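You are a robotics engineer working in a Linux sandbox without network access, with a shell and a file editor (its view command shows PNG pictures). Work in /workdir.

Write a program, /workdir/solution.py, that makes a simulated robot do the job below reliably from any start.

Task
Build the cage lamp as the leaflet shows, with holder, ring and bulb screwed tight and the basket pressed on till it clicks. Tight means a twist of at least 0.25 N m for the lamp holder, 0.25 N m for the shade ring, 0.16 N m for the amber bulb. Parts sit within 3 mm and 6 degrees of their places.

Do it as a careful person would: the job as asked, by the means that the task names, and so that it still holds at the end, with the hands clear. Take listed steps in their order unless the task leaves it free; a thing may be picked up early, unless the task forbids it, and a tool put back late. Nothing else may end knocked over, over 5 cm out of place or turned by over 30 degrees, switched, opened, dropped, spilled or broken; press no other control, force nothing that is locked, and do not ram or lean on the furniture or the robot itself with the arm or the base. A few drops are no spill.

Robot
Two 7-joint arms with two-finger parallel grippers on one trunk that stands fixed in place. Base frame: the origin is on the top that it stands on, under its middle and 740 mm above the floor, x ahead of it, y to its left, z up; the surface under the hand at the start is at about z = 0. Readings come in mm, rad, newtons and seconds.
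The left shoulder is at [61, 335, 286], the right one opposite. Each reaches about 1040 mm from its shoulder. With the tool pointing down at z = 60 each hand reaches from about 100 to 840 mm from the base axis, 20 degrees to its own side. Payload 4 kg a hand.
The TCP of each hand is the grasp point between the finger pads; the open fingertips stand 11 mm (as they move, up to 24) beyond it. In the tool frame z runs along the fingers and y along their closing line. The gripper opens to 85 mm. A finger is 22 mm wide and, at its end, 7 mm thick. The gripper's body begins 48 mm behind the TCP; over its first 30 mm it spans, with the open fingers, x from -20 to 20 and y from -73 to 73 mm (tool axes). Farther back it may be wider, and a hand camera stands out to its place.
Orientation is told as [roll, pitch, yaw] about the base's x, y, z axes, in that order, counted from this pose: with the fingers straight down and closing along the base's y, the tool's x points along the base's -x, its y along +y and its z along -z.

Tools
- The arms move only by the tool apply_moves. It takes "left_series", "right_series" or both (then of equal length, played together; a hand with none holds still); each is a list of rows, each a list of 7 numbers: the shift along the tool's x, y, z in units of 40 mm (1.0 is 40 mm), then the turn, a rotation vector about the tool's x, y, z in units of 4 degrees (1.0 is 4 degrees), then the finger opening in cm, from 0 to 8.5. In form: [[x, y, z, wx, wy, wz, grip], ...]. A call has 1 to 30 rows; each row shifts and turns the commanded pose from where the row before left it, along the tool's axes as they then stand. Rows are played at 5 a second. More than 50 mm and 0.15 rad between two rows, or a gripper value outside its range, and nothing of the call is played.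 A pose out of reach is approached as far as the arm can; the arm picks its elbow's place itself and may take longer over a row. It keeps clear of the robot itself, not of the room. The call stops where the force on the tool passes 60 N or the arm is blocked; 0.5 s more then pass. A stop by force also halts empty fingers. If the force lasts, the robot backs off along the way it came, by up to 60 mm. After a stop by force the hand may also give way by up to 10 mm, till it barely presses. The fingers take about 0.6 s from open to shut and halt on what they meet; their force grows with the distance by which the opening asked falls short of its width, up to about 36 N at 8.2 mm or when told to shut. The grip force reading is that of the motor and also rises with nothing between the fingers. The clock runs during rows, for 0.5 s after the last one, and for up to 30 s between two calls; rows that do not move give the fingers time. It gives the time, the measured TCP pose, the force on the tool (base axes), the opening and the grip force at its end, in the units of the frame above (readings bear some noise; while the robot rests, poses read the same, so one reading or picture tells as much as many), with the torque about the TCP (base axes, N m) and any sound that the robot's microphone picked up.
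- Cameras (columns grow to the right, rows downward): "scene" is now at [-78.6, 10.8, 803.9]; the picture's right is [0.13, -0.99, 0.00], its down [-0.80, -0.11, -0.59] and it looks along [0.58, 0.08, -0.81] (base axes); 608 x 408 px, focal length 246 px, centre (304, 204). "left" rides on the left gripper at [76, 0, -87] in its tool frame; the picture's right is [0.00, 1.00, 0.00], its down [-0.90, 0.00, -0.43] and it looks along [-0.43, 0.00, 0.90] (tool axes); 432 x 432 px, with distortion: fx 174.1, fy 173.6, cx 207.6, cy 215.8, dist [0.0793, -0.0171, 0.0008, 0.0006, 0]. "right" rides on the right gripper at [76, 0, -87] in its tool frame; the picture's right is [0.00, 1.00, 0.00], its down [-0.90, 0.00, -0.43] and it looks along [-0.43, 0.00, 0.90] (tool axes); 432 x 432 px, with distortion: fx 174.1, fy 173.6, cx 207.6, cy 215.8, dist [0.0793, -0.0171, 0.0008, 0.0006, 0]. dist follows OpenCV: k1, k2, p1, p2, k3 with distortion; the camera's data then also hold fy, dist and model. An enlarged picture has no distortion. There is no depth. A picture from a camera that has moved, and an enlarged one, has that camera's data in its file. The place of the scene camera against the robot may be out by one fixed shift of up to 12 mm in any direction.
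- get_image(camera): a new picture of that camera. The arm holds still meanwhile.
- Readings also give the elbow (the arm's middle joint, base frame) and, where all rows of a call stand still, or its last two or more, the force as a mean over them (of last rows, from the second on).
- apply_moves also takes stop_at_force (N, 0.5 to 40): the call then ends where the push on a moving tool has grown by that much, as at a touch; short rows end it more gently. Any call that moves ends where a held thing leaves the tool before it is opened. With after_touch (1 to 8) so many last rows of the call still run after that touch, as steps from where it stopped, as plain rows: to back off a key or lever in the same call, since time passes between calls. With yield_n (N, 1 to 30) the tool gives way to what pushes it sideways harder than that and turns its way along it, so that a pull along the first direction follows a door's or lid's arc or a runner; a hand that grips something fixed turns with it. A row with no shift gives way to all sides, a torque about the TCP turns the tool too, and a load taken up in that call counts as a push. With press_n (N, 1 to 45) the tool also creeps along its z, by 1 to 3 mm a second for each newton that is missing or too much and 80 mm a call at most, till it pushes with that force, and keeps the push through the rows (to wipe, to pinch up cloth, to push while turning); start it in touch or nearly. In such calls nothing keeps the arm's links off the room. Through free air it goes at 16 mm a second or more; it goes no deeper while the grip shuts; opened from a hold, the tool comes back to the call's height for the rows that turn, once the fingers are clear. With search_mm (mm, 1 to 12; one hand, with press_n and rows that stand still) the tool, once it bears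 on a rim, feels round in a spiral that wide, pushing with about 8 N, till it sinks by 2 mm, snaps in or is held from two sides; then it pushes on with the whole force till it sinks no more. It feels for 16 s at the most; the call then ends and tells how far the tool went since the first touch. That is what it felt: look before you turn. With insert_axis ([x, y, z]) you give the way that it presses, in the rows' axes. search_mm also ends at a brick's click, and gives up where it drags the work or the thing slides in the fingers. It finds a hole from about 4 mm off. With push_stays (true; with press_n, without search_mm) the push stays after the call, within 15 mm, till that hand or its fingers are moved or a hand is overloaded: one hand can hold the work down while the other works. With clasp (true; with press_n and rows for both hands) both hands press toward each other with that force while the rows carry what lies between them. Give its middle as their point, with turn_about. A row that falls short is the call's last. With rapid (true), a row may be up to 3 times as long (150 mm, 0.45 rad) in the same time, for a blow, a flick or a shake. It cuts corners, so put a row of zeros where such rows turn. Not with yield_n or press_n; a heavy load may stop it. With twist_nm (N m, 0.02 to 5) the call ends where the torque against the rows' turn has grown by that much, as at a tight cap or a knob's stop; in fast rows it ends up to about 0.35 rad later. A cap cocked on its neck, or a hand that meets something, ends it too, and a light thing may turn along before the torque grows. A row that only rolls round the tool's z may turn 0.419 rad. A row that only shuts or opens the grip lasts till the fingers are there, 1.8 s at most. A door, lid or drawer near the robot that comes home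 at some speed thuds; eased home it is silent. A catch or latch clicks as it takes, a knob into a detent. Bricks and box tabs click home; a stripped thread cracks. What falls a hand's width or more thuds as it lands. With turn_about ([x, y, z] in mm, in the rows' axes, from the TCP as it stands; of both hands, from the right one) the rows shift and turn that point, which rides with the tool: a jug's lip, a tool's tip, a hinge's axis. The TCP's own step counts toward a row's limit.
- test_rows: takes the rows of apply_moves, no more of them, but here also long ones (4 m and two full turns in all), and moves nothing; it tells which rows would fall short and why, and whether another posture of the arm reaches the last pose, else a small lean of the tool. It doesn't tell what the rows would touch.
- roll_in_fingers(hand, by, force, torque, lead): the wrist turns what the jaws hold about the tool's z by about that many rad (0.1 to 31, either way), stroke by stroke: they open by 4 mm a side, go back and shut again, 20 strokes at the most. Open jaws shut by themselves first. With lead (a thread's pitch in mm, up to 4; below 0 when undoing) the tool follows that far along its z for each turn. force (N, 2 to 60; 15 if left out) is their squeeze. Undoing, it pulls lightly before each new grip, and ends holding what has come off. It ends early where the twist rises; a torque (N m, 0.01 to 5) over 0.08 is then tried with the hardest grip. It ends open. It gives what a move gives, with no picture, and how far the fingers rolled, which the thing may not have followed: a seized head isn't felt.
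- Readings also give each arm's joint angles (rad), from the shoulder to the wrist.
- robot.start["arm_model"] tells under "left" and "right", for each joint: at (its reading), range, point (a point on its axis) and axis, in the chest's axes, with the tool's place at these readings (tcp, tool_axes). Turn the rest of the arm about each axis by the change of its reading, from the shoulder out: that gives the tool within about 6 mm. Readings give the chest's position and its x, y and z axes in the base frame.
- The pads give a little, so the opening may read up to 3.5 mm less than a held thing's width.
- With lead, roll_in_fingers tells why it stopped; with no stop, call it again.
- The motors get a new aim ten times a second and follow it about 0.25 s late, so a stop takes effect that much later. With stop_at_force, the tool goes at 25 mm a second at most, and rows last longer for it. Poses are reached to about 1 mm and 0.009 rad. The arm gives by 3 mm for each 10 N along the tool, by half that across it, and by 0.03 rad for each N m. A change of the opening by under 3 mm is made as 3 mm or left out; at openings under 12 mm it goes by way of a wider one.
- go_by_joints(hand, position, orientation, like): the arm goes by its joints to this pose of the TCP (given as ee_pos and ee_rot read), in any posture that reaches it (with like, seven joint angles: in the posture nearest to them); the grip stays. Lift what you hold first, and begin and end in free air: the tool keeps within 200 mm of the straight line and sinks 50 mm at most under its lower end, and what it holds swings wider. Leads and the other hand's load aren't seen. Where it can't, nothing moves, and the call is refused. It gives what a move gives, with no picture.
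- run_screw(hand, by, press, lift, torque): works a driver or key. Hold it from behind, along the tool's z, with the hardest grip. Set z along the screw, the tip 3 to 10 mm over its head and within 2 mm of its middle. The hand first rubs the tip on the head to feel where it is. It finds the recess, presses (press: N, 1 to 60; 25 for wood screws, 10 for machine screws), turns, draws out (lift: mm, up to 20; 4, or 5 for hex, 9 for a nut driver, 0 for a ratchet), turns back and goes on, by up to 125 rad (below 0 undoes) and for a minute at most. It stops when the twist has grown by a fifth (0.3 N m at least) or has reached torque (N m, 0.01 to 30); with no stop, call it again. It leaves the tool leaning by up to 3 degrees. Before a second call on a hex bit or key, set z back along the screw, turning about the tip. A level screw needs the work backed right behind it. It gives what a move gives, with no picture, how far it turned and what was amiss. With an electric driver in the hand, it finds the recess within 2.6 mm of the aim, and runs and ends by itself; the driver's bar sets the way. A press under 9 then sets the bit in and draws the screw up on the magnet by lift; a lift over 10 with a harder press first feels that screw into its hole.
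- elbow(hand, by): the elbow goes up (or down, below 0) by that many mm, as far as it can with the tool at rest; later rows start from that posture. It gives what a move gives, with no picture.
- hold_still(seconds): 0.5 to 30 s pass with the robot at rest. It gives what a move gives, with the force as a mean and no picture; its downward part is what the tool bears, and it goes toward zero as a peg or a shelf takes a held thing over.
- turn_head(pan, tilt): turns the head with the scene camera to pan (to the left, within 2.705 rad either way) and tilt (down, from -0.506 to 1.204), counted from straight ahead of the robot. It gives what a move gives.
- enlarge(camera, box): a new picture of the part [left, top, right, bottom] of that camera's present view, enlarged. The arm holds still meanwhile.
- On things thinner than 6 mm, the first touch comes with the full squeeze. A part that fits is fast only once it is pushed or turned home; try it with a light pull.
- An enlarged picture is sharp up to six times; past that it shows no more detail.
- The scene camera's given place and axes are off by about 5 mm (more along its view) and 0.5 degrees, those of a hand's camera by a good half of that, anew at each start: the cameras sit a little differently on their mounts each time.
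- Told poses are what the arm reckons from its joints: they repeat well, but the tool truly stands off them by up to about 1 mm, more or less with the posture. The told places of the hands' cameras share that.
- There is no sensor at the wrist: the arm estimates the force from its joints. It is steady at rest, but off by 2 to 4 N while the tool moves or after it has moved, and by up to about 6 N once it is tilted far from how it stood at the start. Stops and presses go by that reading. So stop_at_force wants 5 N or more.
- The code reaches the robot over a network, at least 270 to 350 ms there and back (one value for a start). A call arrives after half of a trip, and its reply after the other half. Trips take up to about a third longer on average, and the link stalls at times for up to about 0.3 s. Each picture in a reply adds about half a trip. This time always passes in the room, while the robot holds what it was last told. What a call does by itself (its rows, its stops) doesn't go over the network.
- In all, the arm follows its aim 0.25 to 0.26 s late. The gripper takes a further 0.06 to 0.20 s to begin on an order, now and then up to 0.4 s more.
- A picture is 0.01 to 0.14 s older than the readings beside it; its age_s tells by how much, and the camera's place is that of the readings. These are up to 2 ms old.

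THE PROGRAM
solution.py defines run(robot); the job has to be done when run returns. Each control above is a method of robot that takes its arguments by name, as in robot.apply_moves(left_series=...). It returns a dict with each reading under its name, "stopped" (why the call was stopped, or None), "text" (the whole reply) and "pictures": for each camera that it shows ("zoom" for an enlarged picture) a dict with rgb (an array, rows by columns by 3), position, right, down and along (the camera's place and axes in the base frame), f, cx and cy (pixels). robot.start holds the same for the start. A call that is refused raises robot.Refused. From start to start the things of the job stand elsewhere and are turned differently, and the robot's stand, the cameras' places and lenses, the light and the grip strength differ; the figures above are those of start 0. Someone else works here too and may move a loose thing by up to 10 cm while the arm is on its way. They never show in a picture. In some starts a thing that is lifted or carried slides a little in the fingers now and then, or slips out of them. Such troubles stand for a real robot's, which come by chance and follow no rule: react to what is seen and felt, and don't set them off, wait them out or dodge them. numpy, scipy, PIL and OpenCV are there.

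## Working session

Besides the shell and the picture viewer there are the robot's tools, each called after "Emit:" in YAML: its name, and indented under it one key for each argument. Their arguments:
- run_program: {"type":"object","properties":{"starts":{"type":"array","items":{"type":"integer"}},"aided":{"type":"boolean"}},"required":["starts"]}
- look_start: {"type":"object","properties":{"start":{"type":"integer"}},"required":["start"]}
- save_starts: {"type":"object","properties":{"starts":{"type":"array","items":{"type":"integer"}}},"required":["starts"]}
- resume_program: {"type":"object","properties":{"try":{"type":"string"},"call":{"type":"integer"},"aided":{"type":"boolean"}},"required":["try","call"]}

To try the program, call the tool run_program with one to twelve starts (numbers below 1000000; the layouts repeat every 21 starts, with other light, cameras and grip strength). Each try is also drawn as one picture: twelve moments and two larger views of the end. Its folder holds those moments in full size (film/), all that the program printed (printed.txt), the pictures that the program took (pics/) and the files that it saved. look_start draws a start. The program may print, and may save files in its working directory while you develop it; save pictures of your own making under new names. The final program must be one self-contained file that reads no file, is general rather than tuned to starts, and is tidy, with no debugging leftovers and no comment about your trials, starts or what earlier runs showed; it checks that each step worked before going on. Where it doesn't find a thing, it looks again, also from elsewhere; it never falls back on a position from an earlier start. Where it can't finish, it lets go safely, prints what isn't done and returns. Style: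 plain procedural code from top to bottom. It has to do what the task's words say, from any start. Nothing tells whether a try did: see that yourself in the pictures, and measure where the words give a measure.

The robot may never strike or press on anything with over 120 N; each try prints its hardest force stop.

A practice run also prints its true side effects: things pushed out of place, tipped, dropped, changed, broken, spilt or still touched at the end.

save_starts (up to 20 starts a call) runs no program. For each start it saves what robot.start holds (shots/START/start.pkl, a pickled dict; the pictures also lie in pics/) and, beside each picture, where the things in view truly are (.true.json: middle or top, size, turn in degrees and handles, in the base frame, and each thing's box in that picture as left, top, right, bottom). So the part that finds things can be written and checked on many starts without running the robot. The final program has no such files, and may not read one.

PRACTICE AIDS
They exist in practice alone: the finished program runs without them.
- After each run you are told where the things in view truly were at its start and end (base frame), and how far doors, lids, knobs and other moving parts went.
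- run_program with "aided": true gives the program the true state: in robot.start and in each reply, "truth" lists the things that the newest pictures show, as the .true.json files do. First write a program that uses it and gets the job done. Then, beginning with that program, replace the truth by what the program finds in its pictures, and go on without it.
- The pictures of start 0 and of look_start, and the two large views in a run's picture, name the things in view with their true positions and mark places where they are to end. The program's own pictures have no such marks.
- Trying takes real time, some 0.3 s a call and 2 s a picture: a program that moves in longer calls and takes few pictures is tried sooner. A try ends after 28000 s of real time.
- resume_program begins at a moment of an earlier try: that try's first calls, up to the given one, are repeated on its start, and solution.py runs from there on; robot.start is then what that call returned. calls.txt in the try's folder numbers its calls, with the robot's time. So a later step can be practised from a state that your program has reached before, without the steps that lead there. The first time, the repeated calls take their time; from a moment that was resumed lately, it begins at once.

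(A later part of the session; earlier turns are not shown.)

```bash
cd /workdir; cat dev/p1.py dev/p2.py
```

```text
"""Build the cage lamp: stem, cup, holder, crown, ring, bulb and basket, in that order.

Lengths are in mm and angles in rad. A pose is a pair (origin, axes) in the base frame; a part's origin is the
middle of its underside, its z is its axis and its x points along a spoke (on the lamp: toward a screw).
"""
import cv2
import numpy as np
from scipy.optimize import least_squares
from scipy.spatial.transform import Rotation as Rot

HANDS = ("left", "right")
UP = np.array([0.0, 0.0, 1.0])
DOWN_TOOL = np.diag([-1.0, 1.0, -1.0])
CAMERA_AT = np.array([76.0, 0.0, -87.0])
BOARD_TOP = 9.0
BACK = 90.0  # how far behind a grip the hand stands to look, and draws back to
BLACK, WHITE, BRASS, AMBER, WOOD = range(5)

# The turned things, each as closed outlines of (radius, height) with their material.
PROFILES = {
    "lamp": [(BLACK, [(0, 20), (55, 20), (55, 39.5), (52.5, 42), (0, 42)]),
             (WHITE, [(0, 42), (4.9, 42), (4.9, 87), (4.1, 90), (0, 90)])],
    "stem": [(BRASS, [(6.6, 0), (10, 0), (10, 36), (6.6, 36), (5.5, 33.6), (5.5, 2.4)])],
    "cup": [(BLACK, [(5.5, 0), (26, 0), (26, 23), (23.4, 23), (22.5, 3), (5.5, 3)])],
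    "holder": [(WHITE, [(5, 0), (17.5, 0), (19.5, 2), (19.5, 27.2), (27.6, 27.2), (27.6, 29.3), (19.2, 29.3), (20.2, 32),
                        (20.2, 54.2), (18.5, 58.3), (15, 58.3), (13.8, 56), (13.8, 34.6), (0, 34.6), (0, 10), (5, 10)]),
               (BRASS, [(13.7, 37), (14.6, 37), (14.6, 55.5), (13.7, 55.5)])],
    "crown": [(BLACK, [(20.8, 0), (36.1, 0), (36.1, 2.1), (20.8, 2.1)]),
              (BLACK, [(86.3, 27.5), (88.8, 27.5), (88.8, 42.9), (86.3, 42.9)])],
    "ring": [(BRASS, [(21.7, 0), (27, 0), (27, 13), (21.7, 13), (20.4, 10.1), (20.4, 2.9)])],
    "bulb": [(BRASS, [(0, 0), (5, 0), (12.6, 7.6), (12.6, 26.6), (0, 26.6)]),
             (AMBER, [(0, 26.6), (12.6, 26.6), (14.1, 35.8), (22.6, 55.9), (22.6, 82), (19.1, 90.9), (11.2, 96.9),
                      (0, 99)])],
    "basket": [(BLACK, [(89.5, 0), (93.2, 0), (93.2, 11.8), (85, 11.8), (85, 8), (89.5, 8)]),
               (BLACK, [(68, 82), (68, 84), (67, 85), (65, 85), (64, 84), (64, 82), (65, 81), (67, 81)]),
               (BRASS, [(0, 81), (12, 81), (12, 102), (10, 104), (0, 104)])],
    "peg": [(BRASS, [(0, 0), (3.5, 0), (3.5, 12), (0, 12)])],
    "nest": [(WOOD, [(14.5, 0), (22.5, 0), (22.5, 18), (14.5, 18)])],
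}
# The path of each of the six wire spokes.
SPOKES = {"crown": [(36, 2), (62, 5), (87, 29)], "basket": [(90, 11), (95, 45), (66, 83), (12, 85)]}
# The flat-sided things, as half their width and their corners (y, z) seen from the side.
BLOCKS = {
    "lamp": (80, [(-80, 0), (80, 0), (80, 20), (-80, 20)]),
    "board": (120, [(-160, 0), (160, 0), (160, 9), (-160, 9)]),
    "leaflet": (220, [(-110, 0), (110, 0), (70, 275), (45, 275)]),
}
# The tilts in degrees at which a loose part rests on a level top, and those at which it may lean on something.
FLAT_RESTS = {"lamp": (0,), "stem": (0, 90), "cup": (0, 90, 180), "holder": (0, 71, 107, 180), "crown": (0, 180),
              "ring": (0,), "bulb": (90,), "basket": (0,)}
LEANING_RESTS = {"stem": (50,), "cup": (18,), "ring": (14,), "bulb": (75, 105, 0)}

# How a part is held: its width there, the spot (y, z) between the pads, and how far the fingertips may go past it.
GRIPS = {"stem": (20, (0, 24), (11, 6, 1)), "cup": (52, (0, 14), (11, 7, 3)), "holder": (40, (0, 47), (11, 6, 1)),
         "crown": (3, (87.5, 38), (10, 6)), "ring": (54, (0, 9), (7, 4.5, 2)), "bulb": (45, (0, 69), (11, 6, 1)),
         "basket": (24, (0, 99), (8, 5))}
# The parts in the leaflet's order: the height of the underside where each comes to rest when put on, and at the end.
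STEPS = {"stem": (42, 42), "cup": (78, 78), "holder": (86, 82), "crown": (112, 112), "ring": (122, 114.3),
         "bulb": (125, 116), "basket": (149.5, 148)}
# The height of the underside at which a part on its way down may first meet the lamp.
ENTRIES = {"stem": 90, "cup": 90, "holder": 101, "crown": 140, "ring": 140, "bulb": 140, "basket": 156}
# The threads: pitch, the twist in N m to which they are tightened, and the height of the fingertips meanwhile.
THREADS = {"holder": (1.0, 0.4, 122), "ring": (2.4, 0.4, 122), "bulb": (3.6, 0.26, 178)}

W = {}


class Trouble(Exception):
    """A step did not work."""


# ---------------------------------------------------------------- geometry

def unit(v):
    v = np.asarray(v, float)
    return v / np.maximum(np.linalg.norm(v, axis=-1, keepdims=True), 1e-9)


def turn(vector):
    return Rot.from_rotvec(vector).as_matrix()


def about_z(angle):
    return turn(UP * angle)


def angle_between(A, B):
    return Rot.from_matrix(A.T @ B).magnitude()


def compose(a, b):
    return a[0] + a[1] @ b[0], a[1] @ b[1]


def inverse(pose):
    return -pose[0] @ pose[1], pose[1].T


def place(pose, points):
    return pose[0] + np.asarray(points, float) @ pose[1].T


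def local(pose, points):
    return (points - pose[0]) @ pose[1]


def tilt(pose):
    return np.arccos(np.clip(pose[1][2, 2], -1, 1))


def heading(pose):
    return np.arctan2(pose[1][1, 0], pose[1][0, 0])


def grid(centre, reach, pitch):
    """Points of a level square grid within reach of the centre."""
    steps = np.arange(-int(reach / pitch), int(reach / pitch) + 1) * pitch
    x, y = [a.ravel() for a in np.meshgrid(steps, steps)]
    return (centre + np.c_[x, y, 0 * x])[np.hypot(x, y) <= reach + 1e-6]


def along(corners, pitch):
    """Evenly spaced points on the line through the corners."""
    corners = np.asarray(corners, float)
    return np.vstack([np.linspace(a, b, int(np.ceil(np.linalg.norm(b - a) / pitch)) + 1)
                      for a, b in zip(corners, corners[1:])])


def make_shape(outlines, wires):
    """Tables over (radius, height), in quarter mm: material, distance to the thing, and that with its spokes."""
    loops = [np.array(loop, float) for _, loop in outlines]
    corners = np.vstack(loops)
    radius, height = corners.max(0)
    paint = np.zeros((int(height + 80) * 4, int(radius + 50) * 4), np.uint8)
    for (material, _), loop in zip(outlines, loops):
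        loop = np.where(loop[:, :1] == 0, loop - [2, 0], loop)
        cv2.fillPoly(paint, [np.round((loop + [0, 40]) * 4).astype(np.int32)], material + 1)
    bulk = paint.copy()
    for wire in wires:
        cv2.polylines(bulk, [np.round((np.array(wire) + [0, 40]) * 4).astype(np.int32)], False, 1, 16)
    outside, inside, around = [cv2.distanceTransform(mask.astype(np.uint8), cv2.DIST_L2, 5) / 4
                               for mask in (paint == 0, paint > 0, bulk == 0)]
    middle = (height + corners[:, 1].min()) / 2
    return dict(outlines=outlines, wires=wires, loops=loops, corners=corners, paint=paint, middle=UP * middle,
                skin=outside - np.maximum(inside - 0.25, 0), bulk=around - inside,
                size=np.linalg.norm(corners - [0, middle], axis=1).max())


def lookup(table, points):
    """A shape's table at points in the shape's frame; past the table's rim the rest of the way is added."""
    r, z = np.hypot(points[..., 0], points[..., 1]) * 4, (points[..., 2] + 40) * 4
    col, row = np.minimum(r, table.shape[1] - 1), np.clip(z, 0, table.shape[0] - 1)
    return table[(row + 0.5).astype(int), (col + 0.5).astype(int)] + np.hypot(r - col, z - row) / 4


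def kind(name):
    return name.split()[-1]


def middle(name, pose):
    return place(pose, W["shapes"][kind(name)]["middle"]) if kind(name) in W["shapes"] else pose[0]


def lowest(name, pose):
    """The height of a turned thing's lowest point."""
    corners = W["shapes"][name]["corners"]
    return pose[0][2] + (corners[:, 1] * np.cos(tilt(pose)) - corners[:, 0] * np.sin(tilt(pose))).min()


def distance(name, pose, points):
    """How far the points are from a thing."""
    inner = local(pose, points)
    far = np.full(points.shape[:-1], np.inf)
    if kind(name) in W["shapes"]:
        far = lookup(W["shapes"][kind(name)]["bulk"], inner)
    if kind(name) in BLOCKS:
        half, side = BLOCKS[kind(name)]
        normals = unit((np.roll(side, -1, 0) - side)[:, ::-1] * [1, -1])
        across = (inner[..., 1:] @ normals.T - (normals * side).sum(1)).max(-1)
        far = np.minimum(far, np.maximum(across, np.abs(inner[..., 0]) - half))
    return far


def finger_reach(width):
    """How far the fingertips stand beyond the TCP at an opening."""
    return np.sqrt(56.7 ** 2 - (width / 2 - 5.5) ** 2) - 32


def hand_blocks(width):
    """The hand as blocks of eight corners in the tool frame: eight for the fingers, then palm, camera and wrist."""
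    tip, y = finger_reach(width), width / 2
    finger = [(tip, -11, 11, y, y + 7), (tip - 12, -11, 11, y, y + 12), (tip - 38, -11, 11, y, y + 14),
              (tip - 55, -20, 20, y - 4, y + 31), (-94, -20, 20, 0, 66)]
    pairs = [(a, b, side) for side in (1, -1) for a, b in zip(finger, finger[1:])]
    for front, back, *span in ((-50, -98, -30, 30, -36, 36), (-80, -126, -52, 107, -21, 21),
                               (-126, -182, -42, 85, -45, 45), (-182, -310, -42, 42, -42, 42)):
        pairs.append(((front, *span), (back, *span), 1))
    return np.array([[(x, side * y, z) for z, x0, x1, y0, y1 in (a, b) for x in (x0, x1) for y in (y0, y1)]
                     for a, b, side in pairs])


# ---------------------------------------------------------------- readings

def call(control, **args):
    reply = getattr(W["robot"], control)(**args)
    if "left_ee_pos" in reply:
        W["now"] = reply
    return reply


def tool(hand):
    return (np.array(W["now"][hand + "_ee_pos"], float),
            Rot.from_euler("xyz", W["now"][hand + "_ee_rot"]).as_matrix() @ DOWN_TOOL)


def joints(hand):
    return np.array(W["now"][hand + "_joint angles"], float)


def opening(hand):
    return W["now"][hand + "_gripper_width"]


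# ---------------------------------------------------------------- pictures

def make_view(camera, raw):
    """A picture with its camera's pose, set right by what is known of the camera's mount."""
    told = (np.array(raw["position"], float),
            Rot.from_matrix(np.array([raw["right"], raw["down"], raw["along"]], float).T).as_matrix())
    return dict(camera=camera, rgb=raw["rgb"], f=raw["f"], centre=np.array([raw["cx"], raw["cy"]]) - 0.5, told=told,
                eye=compose(told, W["mount"][camera]), clear=np.ones(raw["rgb"].shape[:2], np.uint8))


def project(view, points):
    v = local(view["eye"], np.asarray(points, float))
    return v[..., :2] / np.maximum(v[..., 2:], 1.0) * view["f"] + view["centre"]


def sample(image, pixels):
    pixels = np.clip(pixels, -9, 9999).astype(np.float32)
    flat = pixels.reshape(len(pixels), -1, 2)
    values = cv2.remap(image, flat[..., 0], flat[..., 1], cv2.INTER_LINEAR)
    return values.reshape(pixels.shape[:-1] + image.shape[2:])


def colours(rgb, floor=4):
    """Lightness, warmth and greenness of each pixel; the floor quiets the grain of dark ones."""
    r, g, b = np.moveaxis(np.log(cv2.GaussianBlur(rgb.astype(np.float32), (0, 0), 0.7) + floor), 2, 0)
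    return np.dstack([(r + g + b) / 3, r - b, g - (r + b) / 2])


def table_colour(view):
    """The camera's own rendering of the wooden top, against which all colours are judged."""
    pixels = project(view, grid(np.array([380.0, 0, 0]), 400, 8))
    return np.median(sample(colours(view["rgb"]), pixels)[sample(view["clear"], pixels) > 0], 0)


def ramp(value, none, full):
    return np.clip((value - none) / (full - none), 0, 1)


def prepare(view, close=False):
    """Add how much each pixel looks like each material, and the smoothed colours in which edges are sought.

    A close picture has the hand's shadow in it but few mixed pixels, so hue counts for more there.
    """
    light, warm, green = np.moveaxis(colours(view["rgb"]) - W["table"][view["camera"]], 2, 0)
    black = ramp(light, -0.2, -0.55) * ramp(warm, 0.3, 0.1) * ramp(warm, -0.65, -0.45)
    white = ramp(warm, -0.07, -0.13) * ramp(light, -0.6, -0.3)
    if close:
        black = np.maximum(ramp(light, -0.1, -0.5) * ramp(warm, 0, -0.1), ramp(light, -0.6, -1.1) * ramp(warm, 0.4, 0.25))
        white = ramp(warm, -0.02, -0.08) * ramp(light, -1.3, -0.8)
    view["looks"] = np.array([black, white, ramp(warm, 0.24, 0.36) * ramp(green, -0.06, 0.0),
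                              ramp(green + 0.04 * light - 0.04 * warm, 0.022, 0.04) * ramp(warm, -0.1, -0.04),
                              ramp(warm + 2 * green, 0.06, 0.14) * ramp(light, -0.5, -0.3)], np.float32)
    view["smooth"] = cv2.GaussianBlur(colours(view["rgb"], 12) * np.float32([1, 1.5, 3]), (0, 0), 0.6)
    return view


def hand_view(hand, point=None, half=0.0):
    """A picture by a hand's camera: all of its view, or the part within half mm of a point."""
    box = [0, 0, 432, 432]
    if point is not None:
        lens = W["lens"][hand]
        v = local(compose(tool(hand), lens["pose"]), point)
        slope = v[:2] / max(v[2], 1.0)
        square = slope @ slope
        radial = 1 + lens["dist"][0] * min(square, 3) + lens["dist"][1] * min(square, 3) ** 2
        side = int(np.clip(half * lens["f"] / max(v[2], 1.0) * np.sqrt(1 + square), 36, 216))
        x, y = np.clip(slope * radial * lens["f"] + lens["centre"], side, 432 - side).astype(int)
        box = [int(x - side), int(y - side), int(x + side), int(y + side)]
    view = make_view(hand, call("enlarge", camera=hand, box=box)["pictures"]["zoom"])
    for block in hand_blocks(opening(hand))[:9]:
        hide(view, place(tool(hand), block))
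    if hand not in W["table"]:
        W["table"][hand] = table_colour(view)
    return prepare(view, point is not None)


def hide(view, points):
    """Mark the part of a picture that a convex thing covers."""
    hull = cv2.convexHull(np.round(np.clip(project(view, points), -9000, 9000)).astype(np.int32))
    cv2.fillConvexPoly(view["clear"], hull, 0)


def scene_view():
    """The whole work place from the head, pieced together from enlarged pictures."""
    view = make_view("scene", call("get_image", camera="scene")["pictures"]["scene"])
    W["table"].setdefault("scene", table_colour(view))
    size = np.array(view["rgb"].shape[1::-1])
    pixels = project(view, grid(np.array([480.0, 0, 30]), 540, 20))
    low, high = np.clip(pixels.min(0), 0, size), np.clip(pixels.max(0), 0, size)
    tile = size * min(1.0, ((high - low) / size).max() / 2.8)
    scale = size[0] / tile[0]
    canvas = cv2.resize(view["rgb"], None, fx=scale, fy=scale, interpolation=cv2.INTER_LINEAR)
    f, centre = view["f"] * scale, (view["centre"] + 0.5) * scale - 0.5
    counts = np.ceil((high - low) / tile * 1.03).astype(int)
    for top in np.linspace(low[1], high[1] - tile[1], counts[1]):
        for left in np.linspace(low[0], high[0] - tile[0], counts[0]):
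            box = [int(max(v, 0)) for v in (left, top, left + tile[0], top + tile[1])]
            piece = make_view("scene", call("enlarge", camera="scene", box=box)["pictures"]["zoom"])
            ratio = f / piece["f"]
            cv2.warpAffine(piece["rgb"], np.c_[np.eye(2) * ratio, centre - piece["centre"] * ratio],
< truncated lines 324-368 >
... = local(view["eye"], origins).astype(np.float32)
    v = shifts[:, None] + (np.vstack([inside, outside]) @ axes.T @ view["eye"][1]).astype(np.float32)
    pixels = v[..., :2] / np.maximum(v[..., 2:], 1) * np.float32(view["f"]) + (view["centre"] + 0.5).astype(np.float32)
    x, y = pixels[..., 0].astype(np.int32), pixels[..., 1].astype(np.int32)
    height, width = view["clear"].shape
    seen = (x >= 0) & (x < width) & (y >= 0) & (y < height)
    index = np.where(seen, y * width + x, 0)
    seen &= view["clear"].ravel()[index] > 0
    looks, count = view["looks"].reshape(5, -1), len(inside)
    good = (looks[materials, index[:, :count]] * seen[:, :count]).sum(1)
    bad = (np.max([looks[m][index[:, count:]] for m in set(materials)], 0) * seen[:, count:]).sum(1)
    return (good / np.maximum(seen[:, :count].sum(1), 0.6 * count)
            - bad / np.maximum(seen[:, count:].sum(1), 0.3 * len(outside)))


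def rests(name):
    """The poses in which a thing may lie with its middle over the origin; the leaflet and boards face the robot."""
    if kind(name) in ("board", "leaflet"):
        return [(np.zeros(3), about_z(a)) for a in np.radians(np.arange(6, 180, 6))]
    poses = []
    for lean in FLAT_RESTS[name] + LEANING_RESTS.get(name, ()):
        for bearing in range(0, 360, 15 if lean > 30 else 60) if lean % 180 else (0,):
            axes = about_z(np.radians(bearing)) @ turn([0, np.radians(lean), 0])
            origin = -axes @ W["shapes"][name]["middle"]
            origin[2] = 0 if name == "lamp" else BOARD_TOP / 2 - lowest(name, (np.zeros(3), axes))
            poses.append((origin, axes))
    return poses


def oddness(name, pose):
    """How much better than a usual pose this one has to match before it is believed."""
    if name == "bulb" or tilt(pose) < 0.1:
        return 0.0
    return 0.12 if tilt(pose) > (1.0 if name == "cup" else 2.5) and name != "stem" else 0.02


def scores(view, name, poses, spots, most=150):
    """The match of each of the poses, shifted to each of the spots."""
    mean = spots.mean(0)
    return np.array([match(view, template(name, local((origin + mean, axes), view["eye"][0])), axes, origin + spots,
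                           most) for origin, axes in poses])


def rim_points(name, pose, loops=None):
    """Points on the circles of a turned thing."""
    corners = W["shapes"][kind(name)]["corners"] if loops is None else loops
    a = np.radians(np.arange(0, 360, 20))
    return place(pose, np.vstack([np.c_[r * np.cos(a), r * np.sin(a), z + 0 * a] for r, z in corners]))


def without_others(view, name):
    """The picture with the other known things marked, so that none of them is taken for this one."""
    view = dict(view, clear=view["clear"].copy())
    for other, pose in W["poses"].items():
        if other != name and kind(other) in W["shapes"] and kind(other) != "peg":
            for loop in W["shapes"][kind(other)]["loops"]:
                if loop[:, 0].max() < 60:
                    hide(view, rim_points(other, pose, loop))
    return view


def search(view, name, centre, reach, count=3):
    """The best places for a thing within reach of a point; for each, its poses there as (match, pose), best first."""
    view, poses = without_others(view, name), rests(name)
    pitch = 5 if kind(name) in W["shapes"] else 12
    spots = grid(centre * [1, 1, 0], reach, pitch)
    for other, limit in (("lamp", 70), ("leaflet", 90)):
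        if other in W["poses"] and other != name:
            spots = spots[np.linalg.norm(spots - W["poses"][other][0], axis=1) > limit]
    if not len(spots):
        return []
    inside, materials, _ = template(name, local((poses[0][0] + spots.mean(0), poses[0][1]), view["eye"][0]))
    hint = match(view, (inside, materials, inside[:1] + UP * 5000), poses[0][1], poses[0][0] + spots, 40)
    spots = spots[np.argsort(-hint)[:6000 if len(poses) < 30 else 3000]]
    rough = scores(view, name, poses, spots, 40).max(0)
    places = []
    for _ in range(count):
        spot = spots[rough.argmax()]
        rough[np.linalg.norm(spots - spot, axis=1) < pitch * 8] = -2
        near = grid(spot, pitch * 2, pitch / 3)
        fine = scores(view, name, poses, near)
        found = [(row.max() - oddness(name, (origin, axes)), (origin + near[row.argmax()], axes))
                 for row, (origin, axes) in zip(fine, poses)]
        places.append(sorted(found, key=lambda f: -f[0]))
    return sorted(places, key=lambda found: -found[0][0])


def nudge(view, name, pose, reach):
    """The best match within reach of a pose, and the pose there."""
    turns = (0,) if kind(name) in W["shapes"] else np.radians(np.arange(-4, 4.5))
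    poses = [(pose[0], about_z(a) @ pose[1]) for a in turns]
    shifts = grid(np.zeros(3), reach, reach / 8)
    table = scores(view, name, poses, shifts, 300) - 0.03 * (np.linalg.norm(shifts, axis=1) / reach) ** 2
    i, j = np.unravel_index(table.argmax(), table.shape)
    return table[i, j], (poses[i][0] + shifts[j], poses[i][1])


# ---------------------------------------------------------------- measuring things by their edges

def outline(shape, eye, pitch):
    """The visible edges of a turned shape from an eye in its frame: points, directions across the edge, and the
    materials that are seen before and behind it in that direction (-1 for the background)."""
    radial, bearing = np.hypot(*eye[:2]) + 1e-6, np.arctan2(eye[1], eye[0])
    rows = []
    for loop in shape["loops"]:
        runs = np.roll(loop, -1, 0) - loop
        normals = unit(runs[:, ::-1] * [1, -1])
        for i, (r, z) in enumerate(loop):
            if r > 0:
                a = np.linspace(0, 2 * np.pi, max(12, int(2 * np.pi * r / pitch)), endpoint=False)
                before, after = [n[0] * (radial * np.cos(a - bearing) - r) + n[1] * (eye[2] - z) > 0
                                 for n in (normals[i - 1], normals[i])]
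                a = a[(before != after) | (before & (normals[i - 1] @ normals[i] < 0.6))]
                rows.append(np.c_[a, np.tile([r, z, 0, 1, 0], (len(a), 1))])
            count = int(np.linalg.norm(runs[i]) / pitch + 0.5)
            if normals[i, 0] > 0.05 and count:
                cosine = (r - normals[i, 1] * (eye[2] - z) / normals[i, 0]) / radial
                spots = loop[i] + (np.arange(count)[:, None] + 0.5) / count * runs[i]
                for side in (1, -1) if abs(cosine) < 1 else ():
                    rows.append(np.c_[np.full(count, bearing + side * np.arccos(cosine)), spots,
                                      np.tile([runs[i, 0], 0, runs[i, 1]], (count, 1))])
    rows = np.vstack(rows)
    spin = turn(np.outer(rows[:, 0], UP))
    points = np.einsum("nij,nj->ni", spin, np.c_[rows[:, 1], 0 * rows[:, 1], rows[:, 2]])
    tangents = np.einsum("nij,nj->ni", spin, unit(rows[:, 3:]))
    steps = np.r_[np.arange(0.6, 12, 0.6), np.arange(12, 2 * shape["size"] + 12, 1.2)]
    free = lookup(shape["skin"], points[:, None] + unit(eye - points)[:, None] * steps[:, None]).min(1) > -0.2
    points, tangents = points[free], tangents[free]
    across = unit(np.cross(points - eye, tangents))
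    sides = []
    for beside in (points - 0.7 * across, points + 0.7 * across):
        rays = beside[:, None] + unit(beside - eye)[:, None] * np.r_[-steps[20::-1], 0, steps][:, None]
        inside = lookup(shape["skin"], rays) <= 0
        hits = rays[np.arange(len(rays)), inside.argmax(1)]
        sides.append(np.where(inside.any(1), lookup(shape["paint"], hits).round().astype(int) - 1, -1))
    return points, across, np.array(sides).T


def find_edges(view, pixels, normals, sides, span):
    """For each pixel within span along each normal: where an edge lies there, and how well it suits the materials."""
    steps = np.arange(-span - 4, span + 5)
    lines = pixels[:, None] + normals[:, None] * steps[:, None]
    profile = np.mean([sample(view["smooth"], lines + k * (normals[:, ::-1] * [1, -1])[:, None])
                       for k in (-1.5, 0, 1.5)], 0)
    slopes = (profile[:, 2:] - profile[:, :-2]) / 2
    left, mid, right = [np.linalg.norm(slopes[:, k:k + 2 * span + 1], axis=2) for k in (2, 3, 4)]
    sharp = np.minimum(mid, np.linalg.norm(slopes[:, 3:-3] - (slopes[:, :-6] + slopes[:, 6:]) / 2, axis=2))
    sure = (mid >= left) * (mid > right) * (sample(view["clear"], lines)[:, 4:-4] > 0)
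    sure = sure * sharp ** 2 / (sharp ** 2 + np.where(sides[:, :1] == sides[:, 1:], 0.03, 0.05) ** 2)
    looks, rows = np.array([sample(look, lines) for look in view["looks"]]), np.arange(len(pixels))
    for own, other, part in ((sides[:, 0], sides[:, 1], np.s_[1:-7]), (sides[:, 1], sides[:, 0], np.s_[7:-1])):
        sure *= np.where(own[:, None] < 0, 1 - 0.5 * looks[other, rows], 0.3 + 0.7 * looks[own, rows])[:, part]
    return steps[4:-4] + np.clip(0.5 * (left - right) / np.minimum(left - 2 * mid + right, -1e-6), -0.5, 0.5), sure


def fit(view, name, pose, spread, frame=np.eye(3), reach=5.0):
    """Bring a thing's outline onto the picture's edges; returns the share of it that lies on edges, and the pose.

    spread says how far it may shift along and turn about the frame's axes; edges are sought within reach mm.
    """
    shape, spread = W["shapes"][name], np.maximum(spread, 1e-5)
    scale = view["f"] / np.linalg.norm(middle(name, pose) - view["eye"][0])
    inner = cv2.erode(view["clear"], np.ones((9, 9), np.uint8), borderValue=0)
    total, share, fine = np.zeros(6), 0.0, max(1.2, 0.35 * scale)
    for span, count in ((int(reach * scale) + 4, 80), (int(scale) + 5, 20), (4, 1)):
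        points, across, sides = outline(shape, local(pose, view["eye"][0]), max(shape["size"] / 22, 4 / scale))
        seen = sample(inner, project(view, place(pose, points))) > 0 if len(points) else np.zeros(0, bool)
        if seen.sum() < 20:
            return 0.0, pose
        points, across, sides = place(pose, points[seen]), across[seen] @ pose[1].T, sides[seen]
        pixels, pivot, rows = project(view, points), middle(name, pose), np.arange(len(points))
        normals = unit((across @ view["eye"][1])[:, :2])
        where, sure = find_edges(view, pixels, normals, sides, span)
        worth = np.where(sides[:, 0] == sides[:, 1], 0.4, 1.0)
        moves = [axis + 0 * points for axis in frame.T] + [np.cross(axis, points - pivot) for axis in frame.T]
        slopes = np.array([((project(view, points + 0.001 * m) - pixels) * normals).sum(1) * 1000 for m in moves]).T
        steps = np.random.default_rng(0).normal(size=(count, 6)) * np.minimum(spread, 0.2 * span / (slopes.std(0) + 1e-6))
        steps[0], ticks = 0, np.arange(-span, span + 1)
        for width in np.geomspace(max(span / 6, fine), fine, 3):
            nearest = (sure[:, None] * np.exp(-0.5 * ((ticks[:, None] - ticks) / width) ** 2)).argmax(2)
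            for _ in range(3):
                shifts = steps @ slopes.T
                picks = nearest[rows, np.clip(shifts.round().astype(int) + span, 0, 2 * span)]
                offsets = where[rows, picks]
                near = np.exp(-0.5 * ((offsets - shifts) / width) ** 2)
                weighed = slopes.T * (worth * sure[rows, picks] * near / 3)[:, None]
                steps = np.linalg.solve(weighed @ slopes + np.diag(spread ** -2.0),
                                        weighed @ offsets[..., None] - (total / spread ** 2)[:, None])[..., 0]
        shares = (np.sqrt(sure[rows, picks]) * near) @ worth / worth.sum()
        best = np.argmax(shares - 0.006 * (((total + steps) / spread) ** 2).sum(1))
        share, step, total = shares[best], steps[best], total + steps[best]
        spin = turn(frame @ step[3:])
        pose = pivot + frame @ step[:3] + spin @ (pose[0] - pivot), spin @ pose[1]
    return share, pose


def with_spokes(view, name, pose):
    """The pose turned about its axis so that x points along a spoke, or on the lamp toward a screw."""
    count = 2 if name == "lamp" else 6
    wire = along([(34, 42), (36, 42)] if name == "lamp" else SPOKES[name], 3)
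    angles = np.radians(np.arange(360))
    pixels = project(view, place(pose, np.stack([np.outer(np.cos(angles), wire[:, 0]),
                                                 np.outer(np.sin(angles), wire[:, 0]),
                                                 np.tile(wire[:, 1], (360, 1))], -1)))
    seen = sample(view["clear"], pixels) > 0
    light = np.exp(sample(view["smooth"], pixels)[..., 0])
    light = ((light - np.median(light[seen] if seen.any() else light)) * seen).mean(1).reshape(count, -1).mean(0)
    light = sum(np.roll(light, k) * (3 - abs(k)) for k in range(-2, 3))
    return pose[0], pose[1] @ about_z(angles[light.argmax() if name == "lamp" else light.argmin()])


def levelled(pose):
    """The same pose of a turned thing, with its y level."""
    axis = pose[1][:, 2]
    return pose[0], about_z(np.arctan2(axis[1], axis[0])) @ turn([0, tilt(pose), 0])


def measure(view, name, centre):
    """The quality and pose of a loose part that a close picture shows near a point."""
    places = search(view, name, centre, 12, 1)
    results, tried = [(0.0, None)], []
    for _, pose in places[0] if places else ():
        if len(tried) < 7 and all(pose[1][:, 2] @ axis < 0.96 for axis in tried):
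            tried.append(pose[1][:, 2])
            share, pose = fit(view, name, pose, [5, 5, 5, 0.2, 0.2, 0], reach=7)
            colour = scores(view, name, [pose], np.zeros((1, 3)))[0, 0]
            results.append((share + 0.5 * colour - oddness(name, pose), pose))
    quality, pose = max(results, key=lambda result: result[0])
    if pose is None:
        return quality, pose
    if name in ("stem", "ring") and tilt(pose) > np.pi / 2:
        pose = flipped(name, pose)
    best = 0.9 * fit(view, name, pose, np.zeros(6), reach=0)[0]
    for start in [resting(view, name, pose, lean, level) for lean in np.radians(FLAT_RESTS[name])
                  for level in (0, BOARD_TOP) if abs(lean - tilt(pose)) < 0.35 and lowest(name, pose) < 20]:
        share, rests_so = fit(view, name, start, [3, 3, 0, 0, 0, 0.05], reach=3)
        if share > best:
            best, pose = share, rests_so
    pose = levelled(pose) if tilt(pose) > 1e-3 else (pose[0], np.eye(3))
    return quality, with_spokes(view, name, pose) if name in SPOKES else pose


def flipped(name, pose):
    """The pose of a part that is alike at both ends, taken from its other end."""
    return place(pose, 2 * W["shapes"][name]["middle"]), pose[1] * [1, -1, -1]


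def resting(view, name, pose, lean, level):
    """The pose in which a part that rests on a level with this lean looks most as it does in the given one."""
    axes = about_z(heading((pose[0], pose[1][:, ::-1]))) @ turn([0, lean, 0])
    eye, centre, rise = view["eye"][0], middle(name, pose), axes @ W["shapes"][name]["middle"]
    height = level + rise[2] - lowest(name, (np.zeros(3), axes))
    return eye + (centre - eye) * (height - eye[2]) / (centre[2] - eye[2]) - rise, axes
```

```bash
cd /workdir; cat dev/p3.py
```

```text
# ---------------------------------------------------------------- planning

def chain(hand, q):
    """For each posture: the joints' places and axes, and the tool's place and axes."""
    arm, q = W["arm"][hand], np.atleast_2d(q)
    R, t = np.tile(np.eye(3), (len(q), 1, 1)), np.tile(arm["chest"], (len(q), 1))
    points, axes = np.zeros((2, len(q), 7, 3))
    for j in range(7):
        points[:, j], axes[:, j] = R @ arm["point"][j] + t, R @ arm["axis"][j]
        R = R @ turn(np.outer(q[:, j] - arm["at"][j], arm["axis"][j]))
        t = points[:, j] - R @ arm["point"][j]
    return points, axes, R @ arm["tcp"] + t, R @ arm["tool_axes"].T


def postures(hand, positions, frames, like=(0, 0.6, 0, 1.4, 0, 1.2, 0)):
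    """Postures for tool poses, elbow up unless they are to be like another, and by how many mm each of them misses."""
    low, high = W["arm"][hand]["range"].T + np.array([[0.1, 0.1, 0.1, 0.2, 0.1, 0.06, 0.0]]) * [[1], [-0.4]]
    q = np.zeros((len(positions), 7)) + like
    for _ in range(30):
        points, axes, p, R = chain(hand, q)
        error = np.hstack([(positions - p) / 300, frames[:, :, 2] - R[:, :, 2]])
        slopes = np.concatenate([np.cross(axes, p[:, None] - points) / 300, np.cross(axes, R[:, None, :, 2])], 2)
        slopes[:, 6] = 0
        miss = np.linalg.norm(error, axis=1, keepdims=True)
        damped = slopes.transpose(0, 2, 1) @ slopes + 2e-3 * np.eye(6)
        step = slopes @ np.linalg.solve(damped, (error * np.minimum(1, 0.4 / (miss + 1e-9)))[..., None])
        q = np.clip(q + step[..., 0], low, high)
    x, wanted = R[:, :, 0], frames[:, :, 0]
    q[:, 6] = np.arctan2((np.cross(x, wanted) * axes[:, 6]).sum(1), (x * wanted).sum(1))
    return q, 300 * miss[:, 0]


def hand_points(width):
    """Points on the hand's surface in the tool frame, closest together at the fingertips."""
    points = []
    for i, block in enumerate(hand_blocks(width)):
        pitch = (6, 9, 14, 22)[i % 4] if i < 8 else 28
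        shares = [np.linspace(0, 1, int(np.ceil(np.linalg.norm(block[k] - block[0]) / pitch)) + 1) for k in (4, 2, 1)]
        cube = np.stack(np.meshgrid(*shares), -1).reshape(-1, 3)
        cube = cube[(cube % 1 == 0).any(1)]
        points.append(np.einsum("na,nb,nc,abcd->nd", *[np.c_[1 - s, s] for s in cube.T], block.reshape(2, 2, 2, 3)))
    return np.vstack(points)


def gaps(points, skip=(), floor_bonus=0.0):
    """How far points are from the top and from all things, 40 mm at the most.

    The top and the boards count as floor_bonus lower, for fingertips that are meant to come close to them.
    """
    flat = points.reshape(-1, 3)
    gap = np.minimum(flat[:, 2] + floor_bonus, 40)
    for name, pose in W["poses"].items():
        if name not in skip:
            size = W["shapes"][kind(name)]["size"] + 40 if kind(name) not in BLOCKS else 400
            top = {"board": 50, "leaflet": 320}.get(kind(name), middle(name, pose)[2] + min(size, 170))
            near = np.flatnonzero(flat[:, 2] < top)
            near = near[np.abs(flat[near, :2] - middle(name, pose)[:2]).max(1) < size]
            raised = flat[near] + UP * (floor_bonus if kind(name) == "board" else 0)
            gap[near] = np.minimum(gap[near], distance(name, pose, raised))
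    return gap.reshape(points.shape[:-1])


def hand_gaps(positions, frames, points, skip=(), floor_bonus=0.0):
    """For each tool pose, the least gap of the points that ride with the tool."""
    return np.concatenate([np.zeros(0)] + [
        gaps(positions[i:i + 300, None] + points @ frames[i:i + 300].transpose(0, 2, 1), skip, floor_bonus).min(1)
        for i in range(0, len(positions), 300)])


def arm_points(hand, q):
    """Points along the middle of the upper arm, forearm and hand."""
    points, _, p, R = chain(hand, q)
    corners = np.stack([points[:, 1], points[:, 3], points[:, 5], p - 60 * R[:, :, 2]], 1)
    shares = np.linspace(0.15, 1, 6)[:, None, None, None]
    return (corners[:, :-1] * (1 - shares) + corners[:, 1:] * shares).transpose(1, 2, 0, 3).reshape(len(p), -1, 3)


def arm_gaps(hand, q):
    """For each posture, how far the arm stays from the things, the parked arm, the head's post and its own shoulder."""
    own = arm_points(hand, q)
    other = arm_points(HANDS[hand == "left"], W["parked"][HANDS[hand == "left"]])[0]
    apart = np.linalg.norm(own[:, :, None] - other, axis=3).min((1, 2)) - 170
    post = np.linalg.norm(own[:, :, :2] + [30, 0], axis=2).min(1) - 170
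    shoulder = np.linalg.norm(own[:, 11:, :2] - W["arm"][hand]["point"][1, :2], axis=2).min(1) - 135
    things = np.min([gaps(own[:, :12] + 48 * side).min(1) for side in np.r_[np.eye(3), -np.eye(3)]], 0) - 10
    return np.min([apart, post, shoulder, things], 0)


def holds(name):
    """The ways to hold a part: the hand's lean from the part's axis in degrees, a cost, and the part's pose in it."""
    width, (y, z), depths = GRIPS[name]
    ways = []
    for lean in range(0, 136, 15):
        for side in (1, -1) if lean else (1,):
            axes = turn([0, side * np.radians(lean), 0]) * [1, -1, -1]
            for offset in {y, -y}:
                for rank, depth in enumerate(depths):
                    held = UP * (finger_reach(width) - depth) - axes @ [0, offset, z], axes
                    if distance(name, held, hand_points(width + 8)).min() > 1.5:
                        ways.append((lean, rank + (0.5 if side < 0 else 0), held))
    return ways


def turns(name, pose):
    """A pose turned about its own axis in all the ways that come to the same."""
    poses = [(pose[0], pose[1] @ about_z(a)) for a in np.radians(np.arange(0, 360, 60 if name in SPOKES else 15))]
    return poses + [flipped(name, p) for p in poses if name in ("stem", "ring") and tilt(pose) > 0.6]


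def rate(hands, name, helds, targets, lift=60.0):
    """Rate having the part at each target, held in each way by each hand, with fingers that open there.

    Returns (cost, hand, index of the way, tool pose, opening) for those that the arm reaches freely, cheapest first.
    """
    width = GRIPS[name][0]
    pairs = [(i, compose(target, inverse(held))) for i, held in enumerate(helds) for target in targets]
    pairs = [pair for pair in pairs if pair[1][1][2, 2] < 0.1]
    if not pairs:
        return []
    ways, p, R = (np.array(column) for column in zip(*[(i, *pose) for i, pose in pairs]))
    keep = hand_gaps(p, R, hand_points(width), [name]) > 0.7
    ways, p, R = ways[keep], p[keep], R[keep]
    room, openings = np.full(len(p), -1.0), np.zeros(len(p))
    for play in (5, 10):
        points = hand_points(width + 2 * play)
        gap = np.min([hand_gaps(p + shift, R, points, [name], 6) for shift in (0, -30 * R[:, :, 2], 30 * UP)], 0)
        gap = np.minimum(gap, play * 0.9) * (hand_gaps(p, R, points, [name]) > 0.5)
        openings[gap > room], room = width + 2 * play, np.maximum(gap, room)
    keep = room > 1
    keep[keep] = hand_gaps(p[keep] - BACK * R[keep, :, 2], R[keep], hand_points(width + 20), [name]) > 8
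    ways, p, R, room, openings = ways[keep], p[keep], R[keep], room[keep], openings[keep]
    rated = []
    for hand in hands if len(p) else ():
        q, miss = postures(hand, np.vstack([p, p - BACK * R[:, :, 2], p + lift * UP]), np.vstack([R, R, R]))
        good = ((miss < 1) & (np.abs(q[:, 6]) < 2.85) & (arm_gaps(hand, q) > 0)).reshape(3, -1).all(0)
        q = q.reshape(3, -1, 7)
        good &= np.ptp(q, axis=0).max(1) < 0.9
        cost = (6 / room + 0.3 * np.abs(q[1] - joints(hand)).max(1) + 1.5 * (1 + R[:, 2, 2]) + 6 * R[:, 2, 1] ** 2
                + 3 * ramp(q[:, :, 3].min(0), 0.7, 0.2) + 3 * ramp(np.abs(q[:, :, 5]).max(0), 1.75, 2.05)
                + 2 * ramp(np.abs(q[:, :, 5]).min(0), 0.3, 0.0) + ramp(np.abs(q[0, :, 6]), 2.4, 2.85))
        rated += [(cost[i], hand, ways[i], (p[i], R[i]), openings[i]) for i in np.flatnonzero(good)]
    return sorted(rated, key=lambda option: option[0])


def on_lamp(height):
    origin, axes = W["poses"]["lamp"]
    return origin + UP * height, axes


def clear_height():
    """The height at which a part's underside passes over the lamp."""
    return W["shapes"]["lamp"]["corners"][:, 1].max() + 25


def rate_on_lamp(hands, name, helds):
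    rest = STEPS[name][0]
    return rate(hands, name, helds, turns(name, on_lamp(rest)), clear_height() - rest)


def may_go_on(name, lean):
    """Whether a part that is held with this lean, in degrees, can be put on the lamp."""
    return lean <= (92 if name == "bulb" else 5)


def plan_take(name, shunned):
    """The best way to take a part: one that can put it on, else one that can stand it up, else any.

    Returns the hand, the tool's pose, the opening and the part's pose in the hand; None if there is no way.
    """
    ways = holds(name)
    options = rate(HANDS, name, [way[2] for way in ways], turns(name, W["poses"][name]))
    direct = sorted({option[2] for option in options if may_go_on(name, ways[option[2]][0])})
    later = {}
    for cost, hand, i, _, _ in rate_on_lamp(HANDS, name, [ways[i][2] for i in direct]):
        later.setdefault((hand, direct[i]), cost)
    points, totals = hand_points(GRIPS[name][0]), []
    stands = [name != "bulb" and local(held, points)[:, 2].min() > 0.7 for _, _, held in ways]
    for cost, hand, i, pose, _ in options:
        cost += later.get((hand, i), 15 + (ways[i][0] / 25) ** 2 if stands[i] else 35 + ways[i][0] / 40)
        cost += sum(8 for old in shunned if np.linalg.norm(old[0] - pose[0]) < 15 and angle_between(old[1], pose[1]) < 0.4)
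        totals.append(cost + ways[i][1] + (0 if hand == W["busy"] else 1.5))
    if not options:
        return None
    _, hand, i, pose, width = options[np.argmin(totals)]
    return hand, pose, width, ways[i][2]


def plan_look(point, away, hands=HANDS):
    """A hand and a free tool pose from which its camera looks at a point from about that far away."""
    frames = np.array([about_z(a) @ turn([0, lean, 0]) @ about_z(b) @ DOWN_TOOL for lean in (0, 0.35, 0.7)
                       for a in np.radians(np.arange(0, 360, 30 if lean else 360))
                       for b in np.radians(np.arange(0, 360, 45))])
    positions = point - frames @ (CAMERA_AT + unit([-0.25, 0, 1]) * away)
    free = hand_gaps(positions, frames, hand_points(85)) > 25
    best = (np.inf, None, None)
    for hand in hands:
        q, miss = postures(hand, positions, frames)
        cost = 0.3 * np.abs(q - joints(hand)).max(1) + 4 * (1 + frames[:, 2, 2]) + (hand != W["busy"])
        cost[~free | (miss > 1) | (np.abs(q[:, 6]) > 2.85) | (arm_gaps(hand, q) < 0)] = np.inf
        if cost.min() < best[0]:
            best = cost.min(), hand, (positions[cost.argmin()], frames[cost.argmin()])
    return best[1:]


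def free_spots(hand, name):
    """Level places with room around them, well on the table and in easy reach of the hand."""
    flats = [(pose, BLOCKS[kind(other)]) for other, pose in W["poses"].items() if kind(other) in BLOCKS]
    corners = [place(pose, (x, y, 0))[:2] for pose, (half, side) in flats for x in (-half, half) for y, _ in side[:2]]
    table = cv2.convexHull(np.float32(corners + [(60, 400), (60, -400)]))
    shoulder, size = W["arm"][hand]["point"][1], W["shapes"][name]["size"]
    spots = grid(np.array([450.0, 0, 0]), 500, 20)
    spots = spots[[cv2.pointPolygonTest(table, tuple(spot[:2]), True) > size + 25 for spot in spots]]
    for other, pose in W["poses"].items():
        if kind(other) == "board":
            edge = (np.abs(local(pose, spots)[:, :2]) - [120, 160]).max(1)
            spots[edge < 0, 2] = BOARD_TOP
            spots = spots[np.abs(edge) > size + 8]
    room = np.min([distance(other, pose, spots + UP * rise) for other, pose in W["poses"].items()
                   for rise in (5, 40, 130) if other != name and kind(other) != "board"], 0) - size
    worth = np.minimum(room, 90) - 0.2 * np.abs(np.linalg.norm((spots - shoulder)[:, :2], axis=1) - 480)
    q, miss = postures(hand, spots + 60 * UP, np.tile(DOWN_TOOL, (len(spots), 1, 1)))
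    worth[(room < 20) | (miss > 1) | (arm_gaps(hand, q) < 20) | (q[:, 3] < 0.7)] = -np.inf
    chosen = []
    while len(chosen) < 5 and len(worth) and worth.max() > -np.inf:
        chosen.append(spots[worth.argmax()])
        worth[np.linalg.norm(spots - chosen[-1], axis=1) < 70] = -np.inf
    return chosen


def plan_rest(hand, name, held):
    """The tool's pose and opening with which to set a part down: standing if it can be, else lying."""
    lying = [lean for lean in FLAT_RESTS[name] if 0 < lean < 180]
    for leans in ([0] * (name != "bulb"), lying):
        for spot in free_spots(hand, name):
            targets = []
            for lean in leans:
                for bearing in range(0, 360, 20 if lean else 360):
                    axes = about_z(np.radians(bearing)) @ turn([0, np.radians(lean), 0])
                    origin = spot - axes @ W["shapes"][name]["middle"] * [1, 1, 0]
                    poses = turns(name, (origin - UP * lowest(name, (np.zeros(3), axes)), axes))
                    targets += poses[::12] if lean else poses
            options = rate([hand], name, [held], targets)
            if options:
                return options[0][3:]
    return None


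def plan_route(hand, pose):
    """Postures through which the arm gets to a tool pose without meeting anything."""
    start, (goal, miss) = joints(hand), postures(hand, pose[0][None], pose[1][None])
    if miss[0] > 2:
        raise Trouble(f"the {hand} hand does not reach that far")
    points, skip = hand_points(max(opening(hand), 10))[::2], []
    if W["held"]:
        points, skip = np.vstack([points, rim_points(*W["held"])]), [W["held"][0]]
    here, goal = tool(hand), goal[0]
    routes = [[goal]]
    for rise in (0, 60, 130, 220, 320):
        height = max(here[0][2], pose[0][2]) + rise
        vias = postures(hand, np.array([[*end[0][:2], height] for end in (here, pose)]), np.array([here[1], pose[1]]),
                        [start, goal])[0]
        vias[:, 6] = start[6], goal[6]
        routes += [[vias[0], goal], [vias[1], goal], [*vias, goal]]
    routes += [[*route[:1], np.r_[W["parked"][hand][:6], (start[6] + goal[6]) / 2], *route[1:]] for route in routes[3::3]]
    for route in routes:
        q = along([start] + route, 0.06)
        _, _, p, R = chain(hand, q)
        gap = np.minimum(hand_gaps(p, R, points, skip), arm_gaps(hand, q) + 15)
        if gap.min() >= min(15, gap[0] - 1, gap[-1] - 1):
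            return route
    raise Trouble(f"the {hand} hand has no free way")


# ---------------------------------------------------------------- moving

def after_move(hand, reply):
    """Note where a stopped move left the hand, and give up what was being done if the part is gone."""
    if reply["stopped"]:
        W["aim"][hand] = tool(hand)
    if W["held"] and hand == W["busy"] and abs(opening(hand) - GRIPS[W["held"][0]][0]) > 6 - 4 * (W["held"][0] == "crown"):
        name, held = W["held"]
        W["held"], W["poses"][name] = None, (place(tool(hand), held[0]) * [1, 1, 0], np.eye(3))
        raise Trouble(f"the {name} slipped out of the fingers")
    return reply


def play(hand, poses, widths=None, **options):
    """Lead the tool through poses, one for each row."""
    rows, before = [], W["aim"][hand]
    for pose, width in zip(poses, widths or [W["grip"][hand]] * len(poses)):
        shift, spin = compose(inverse(before), pose)
        rows.append([*map(float, shift / 40), *map(float, Rot.from_matrix(spin).as_rotvec(degrees=True) / 4),
                     float(width) / 10])
        before, W["grip"][hand] = pose, width
    W["aim"][hand] = before
    return after_move(hand, call("apply_moves", **{hand + "_series": rows}, **options))


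def line(hand, position, axes=None, speed=100.0, **options):
    """Move the tool straight to a pose, easing in and out unless it is to stop at a touch."""
    start, frame = W["aim"][hand]
    spin = np.zeros(3) if axes is None else Rot.from_matrix(frame.T @ axes).as_rotvec()
    count = int(np.clip(np.ceil(5 * max(np.linalg.norm(position - start) / speed, np.linalg.norm(spin) / 0.3)), 1, 30))
    shares = np.arange(1, count + 1) / count
    if not options:
        shares = shares ** 2 * (3 - 2 * shares)
    return play(hand, [(start + (position - start) * s, frame @ turn(spin * s)) for s in shares], **options)


def feel(hand, position, force=7.0):
    """Move slowly toward a position; tells whether something was touched on the way."""
    return bool(line(hand, position, speed=25, stop_at_force=force)["stopped"])


def grip(hand, width):
    if width != W["grip"][hand]:
        play(hand, [W["aim"][hand]], [min(width, 85)])


def swing(hand, q, pose=None, splits=2):
    """Go by the joints to a posture, in shorter legs if the robot refuses the whole."""
    if pose is None:
        pose = [values[0] for values in chain(hand, q)[2:]]
    try:
        reply = call("go_by_joints", hand=hand, position=pose[0].tolist(), like=q.tolist(),
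                     orientation=Rot.from_matrix(pose[1] @ DOWN_TOOL).as_euler("xyz").tolist())
    except W["robot"].Refused as refusal:
        if not splits:
            raise Trouble(f"the {hand} arm refused to move: {refusal}")
        swing(hand, (joints(hand) + q) / 2, None, splits - 1)
        return swing(hand, q, pose, splits - 1)
    W["aim"][hand] = pose
    if after_move(hand, reply)["stopped"]:
        raise Trouble(f"the {hand} arm was stopped on its way")


def travel(hand, pose):
    """Bring a hand to a pose in free air, with the other one out of the way."""
    if W["busy"] not in (None, hand):
        park()
    W["busy"] = hand
    *vias, goal = plan_route(hand, pose)
    for q in vias:
        swing(hand, q)
    swing(hand, goal, pose)


def parking_pose(hand):
    return np.array([300.0, 520.0 if hand == "left" else -520.0, 390.0]), about_z(np.pi) @ DOWN_TOOL


def park():
    """Take the working hand up and aside."""
    if W["busy"]:
        travel(W["busy"], parking_pose(W["busy"]))
        W["busy"] = None


def back_off(hand):
    """Draw the hand back along its fingers, and take its pose anew now that nothing pushes it."""
    position, axes = W["aim"][hand]
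    line(hand, position - BACK * axes[:, 2], speed=70)
    if np.linalg.norm(tool(hand)[0] - W["aim"][hand][0]) > 2:
        W["aim"][hand] = tool(hand)
```

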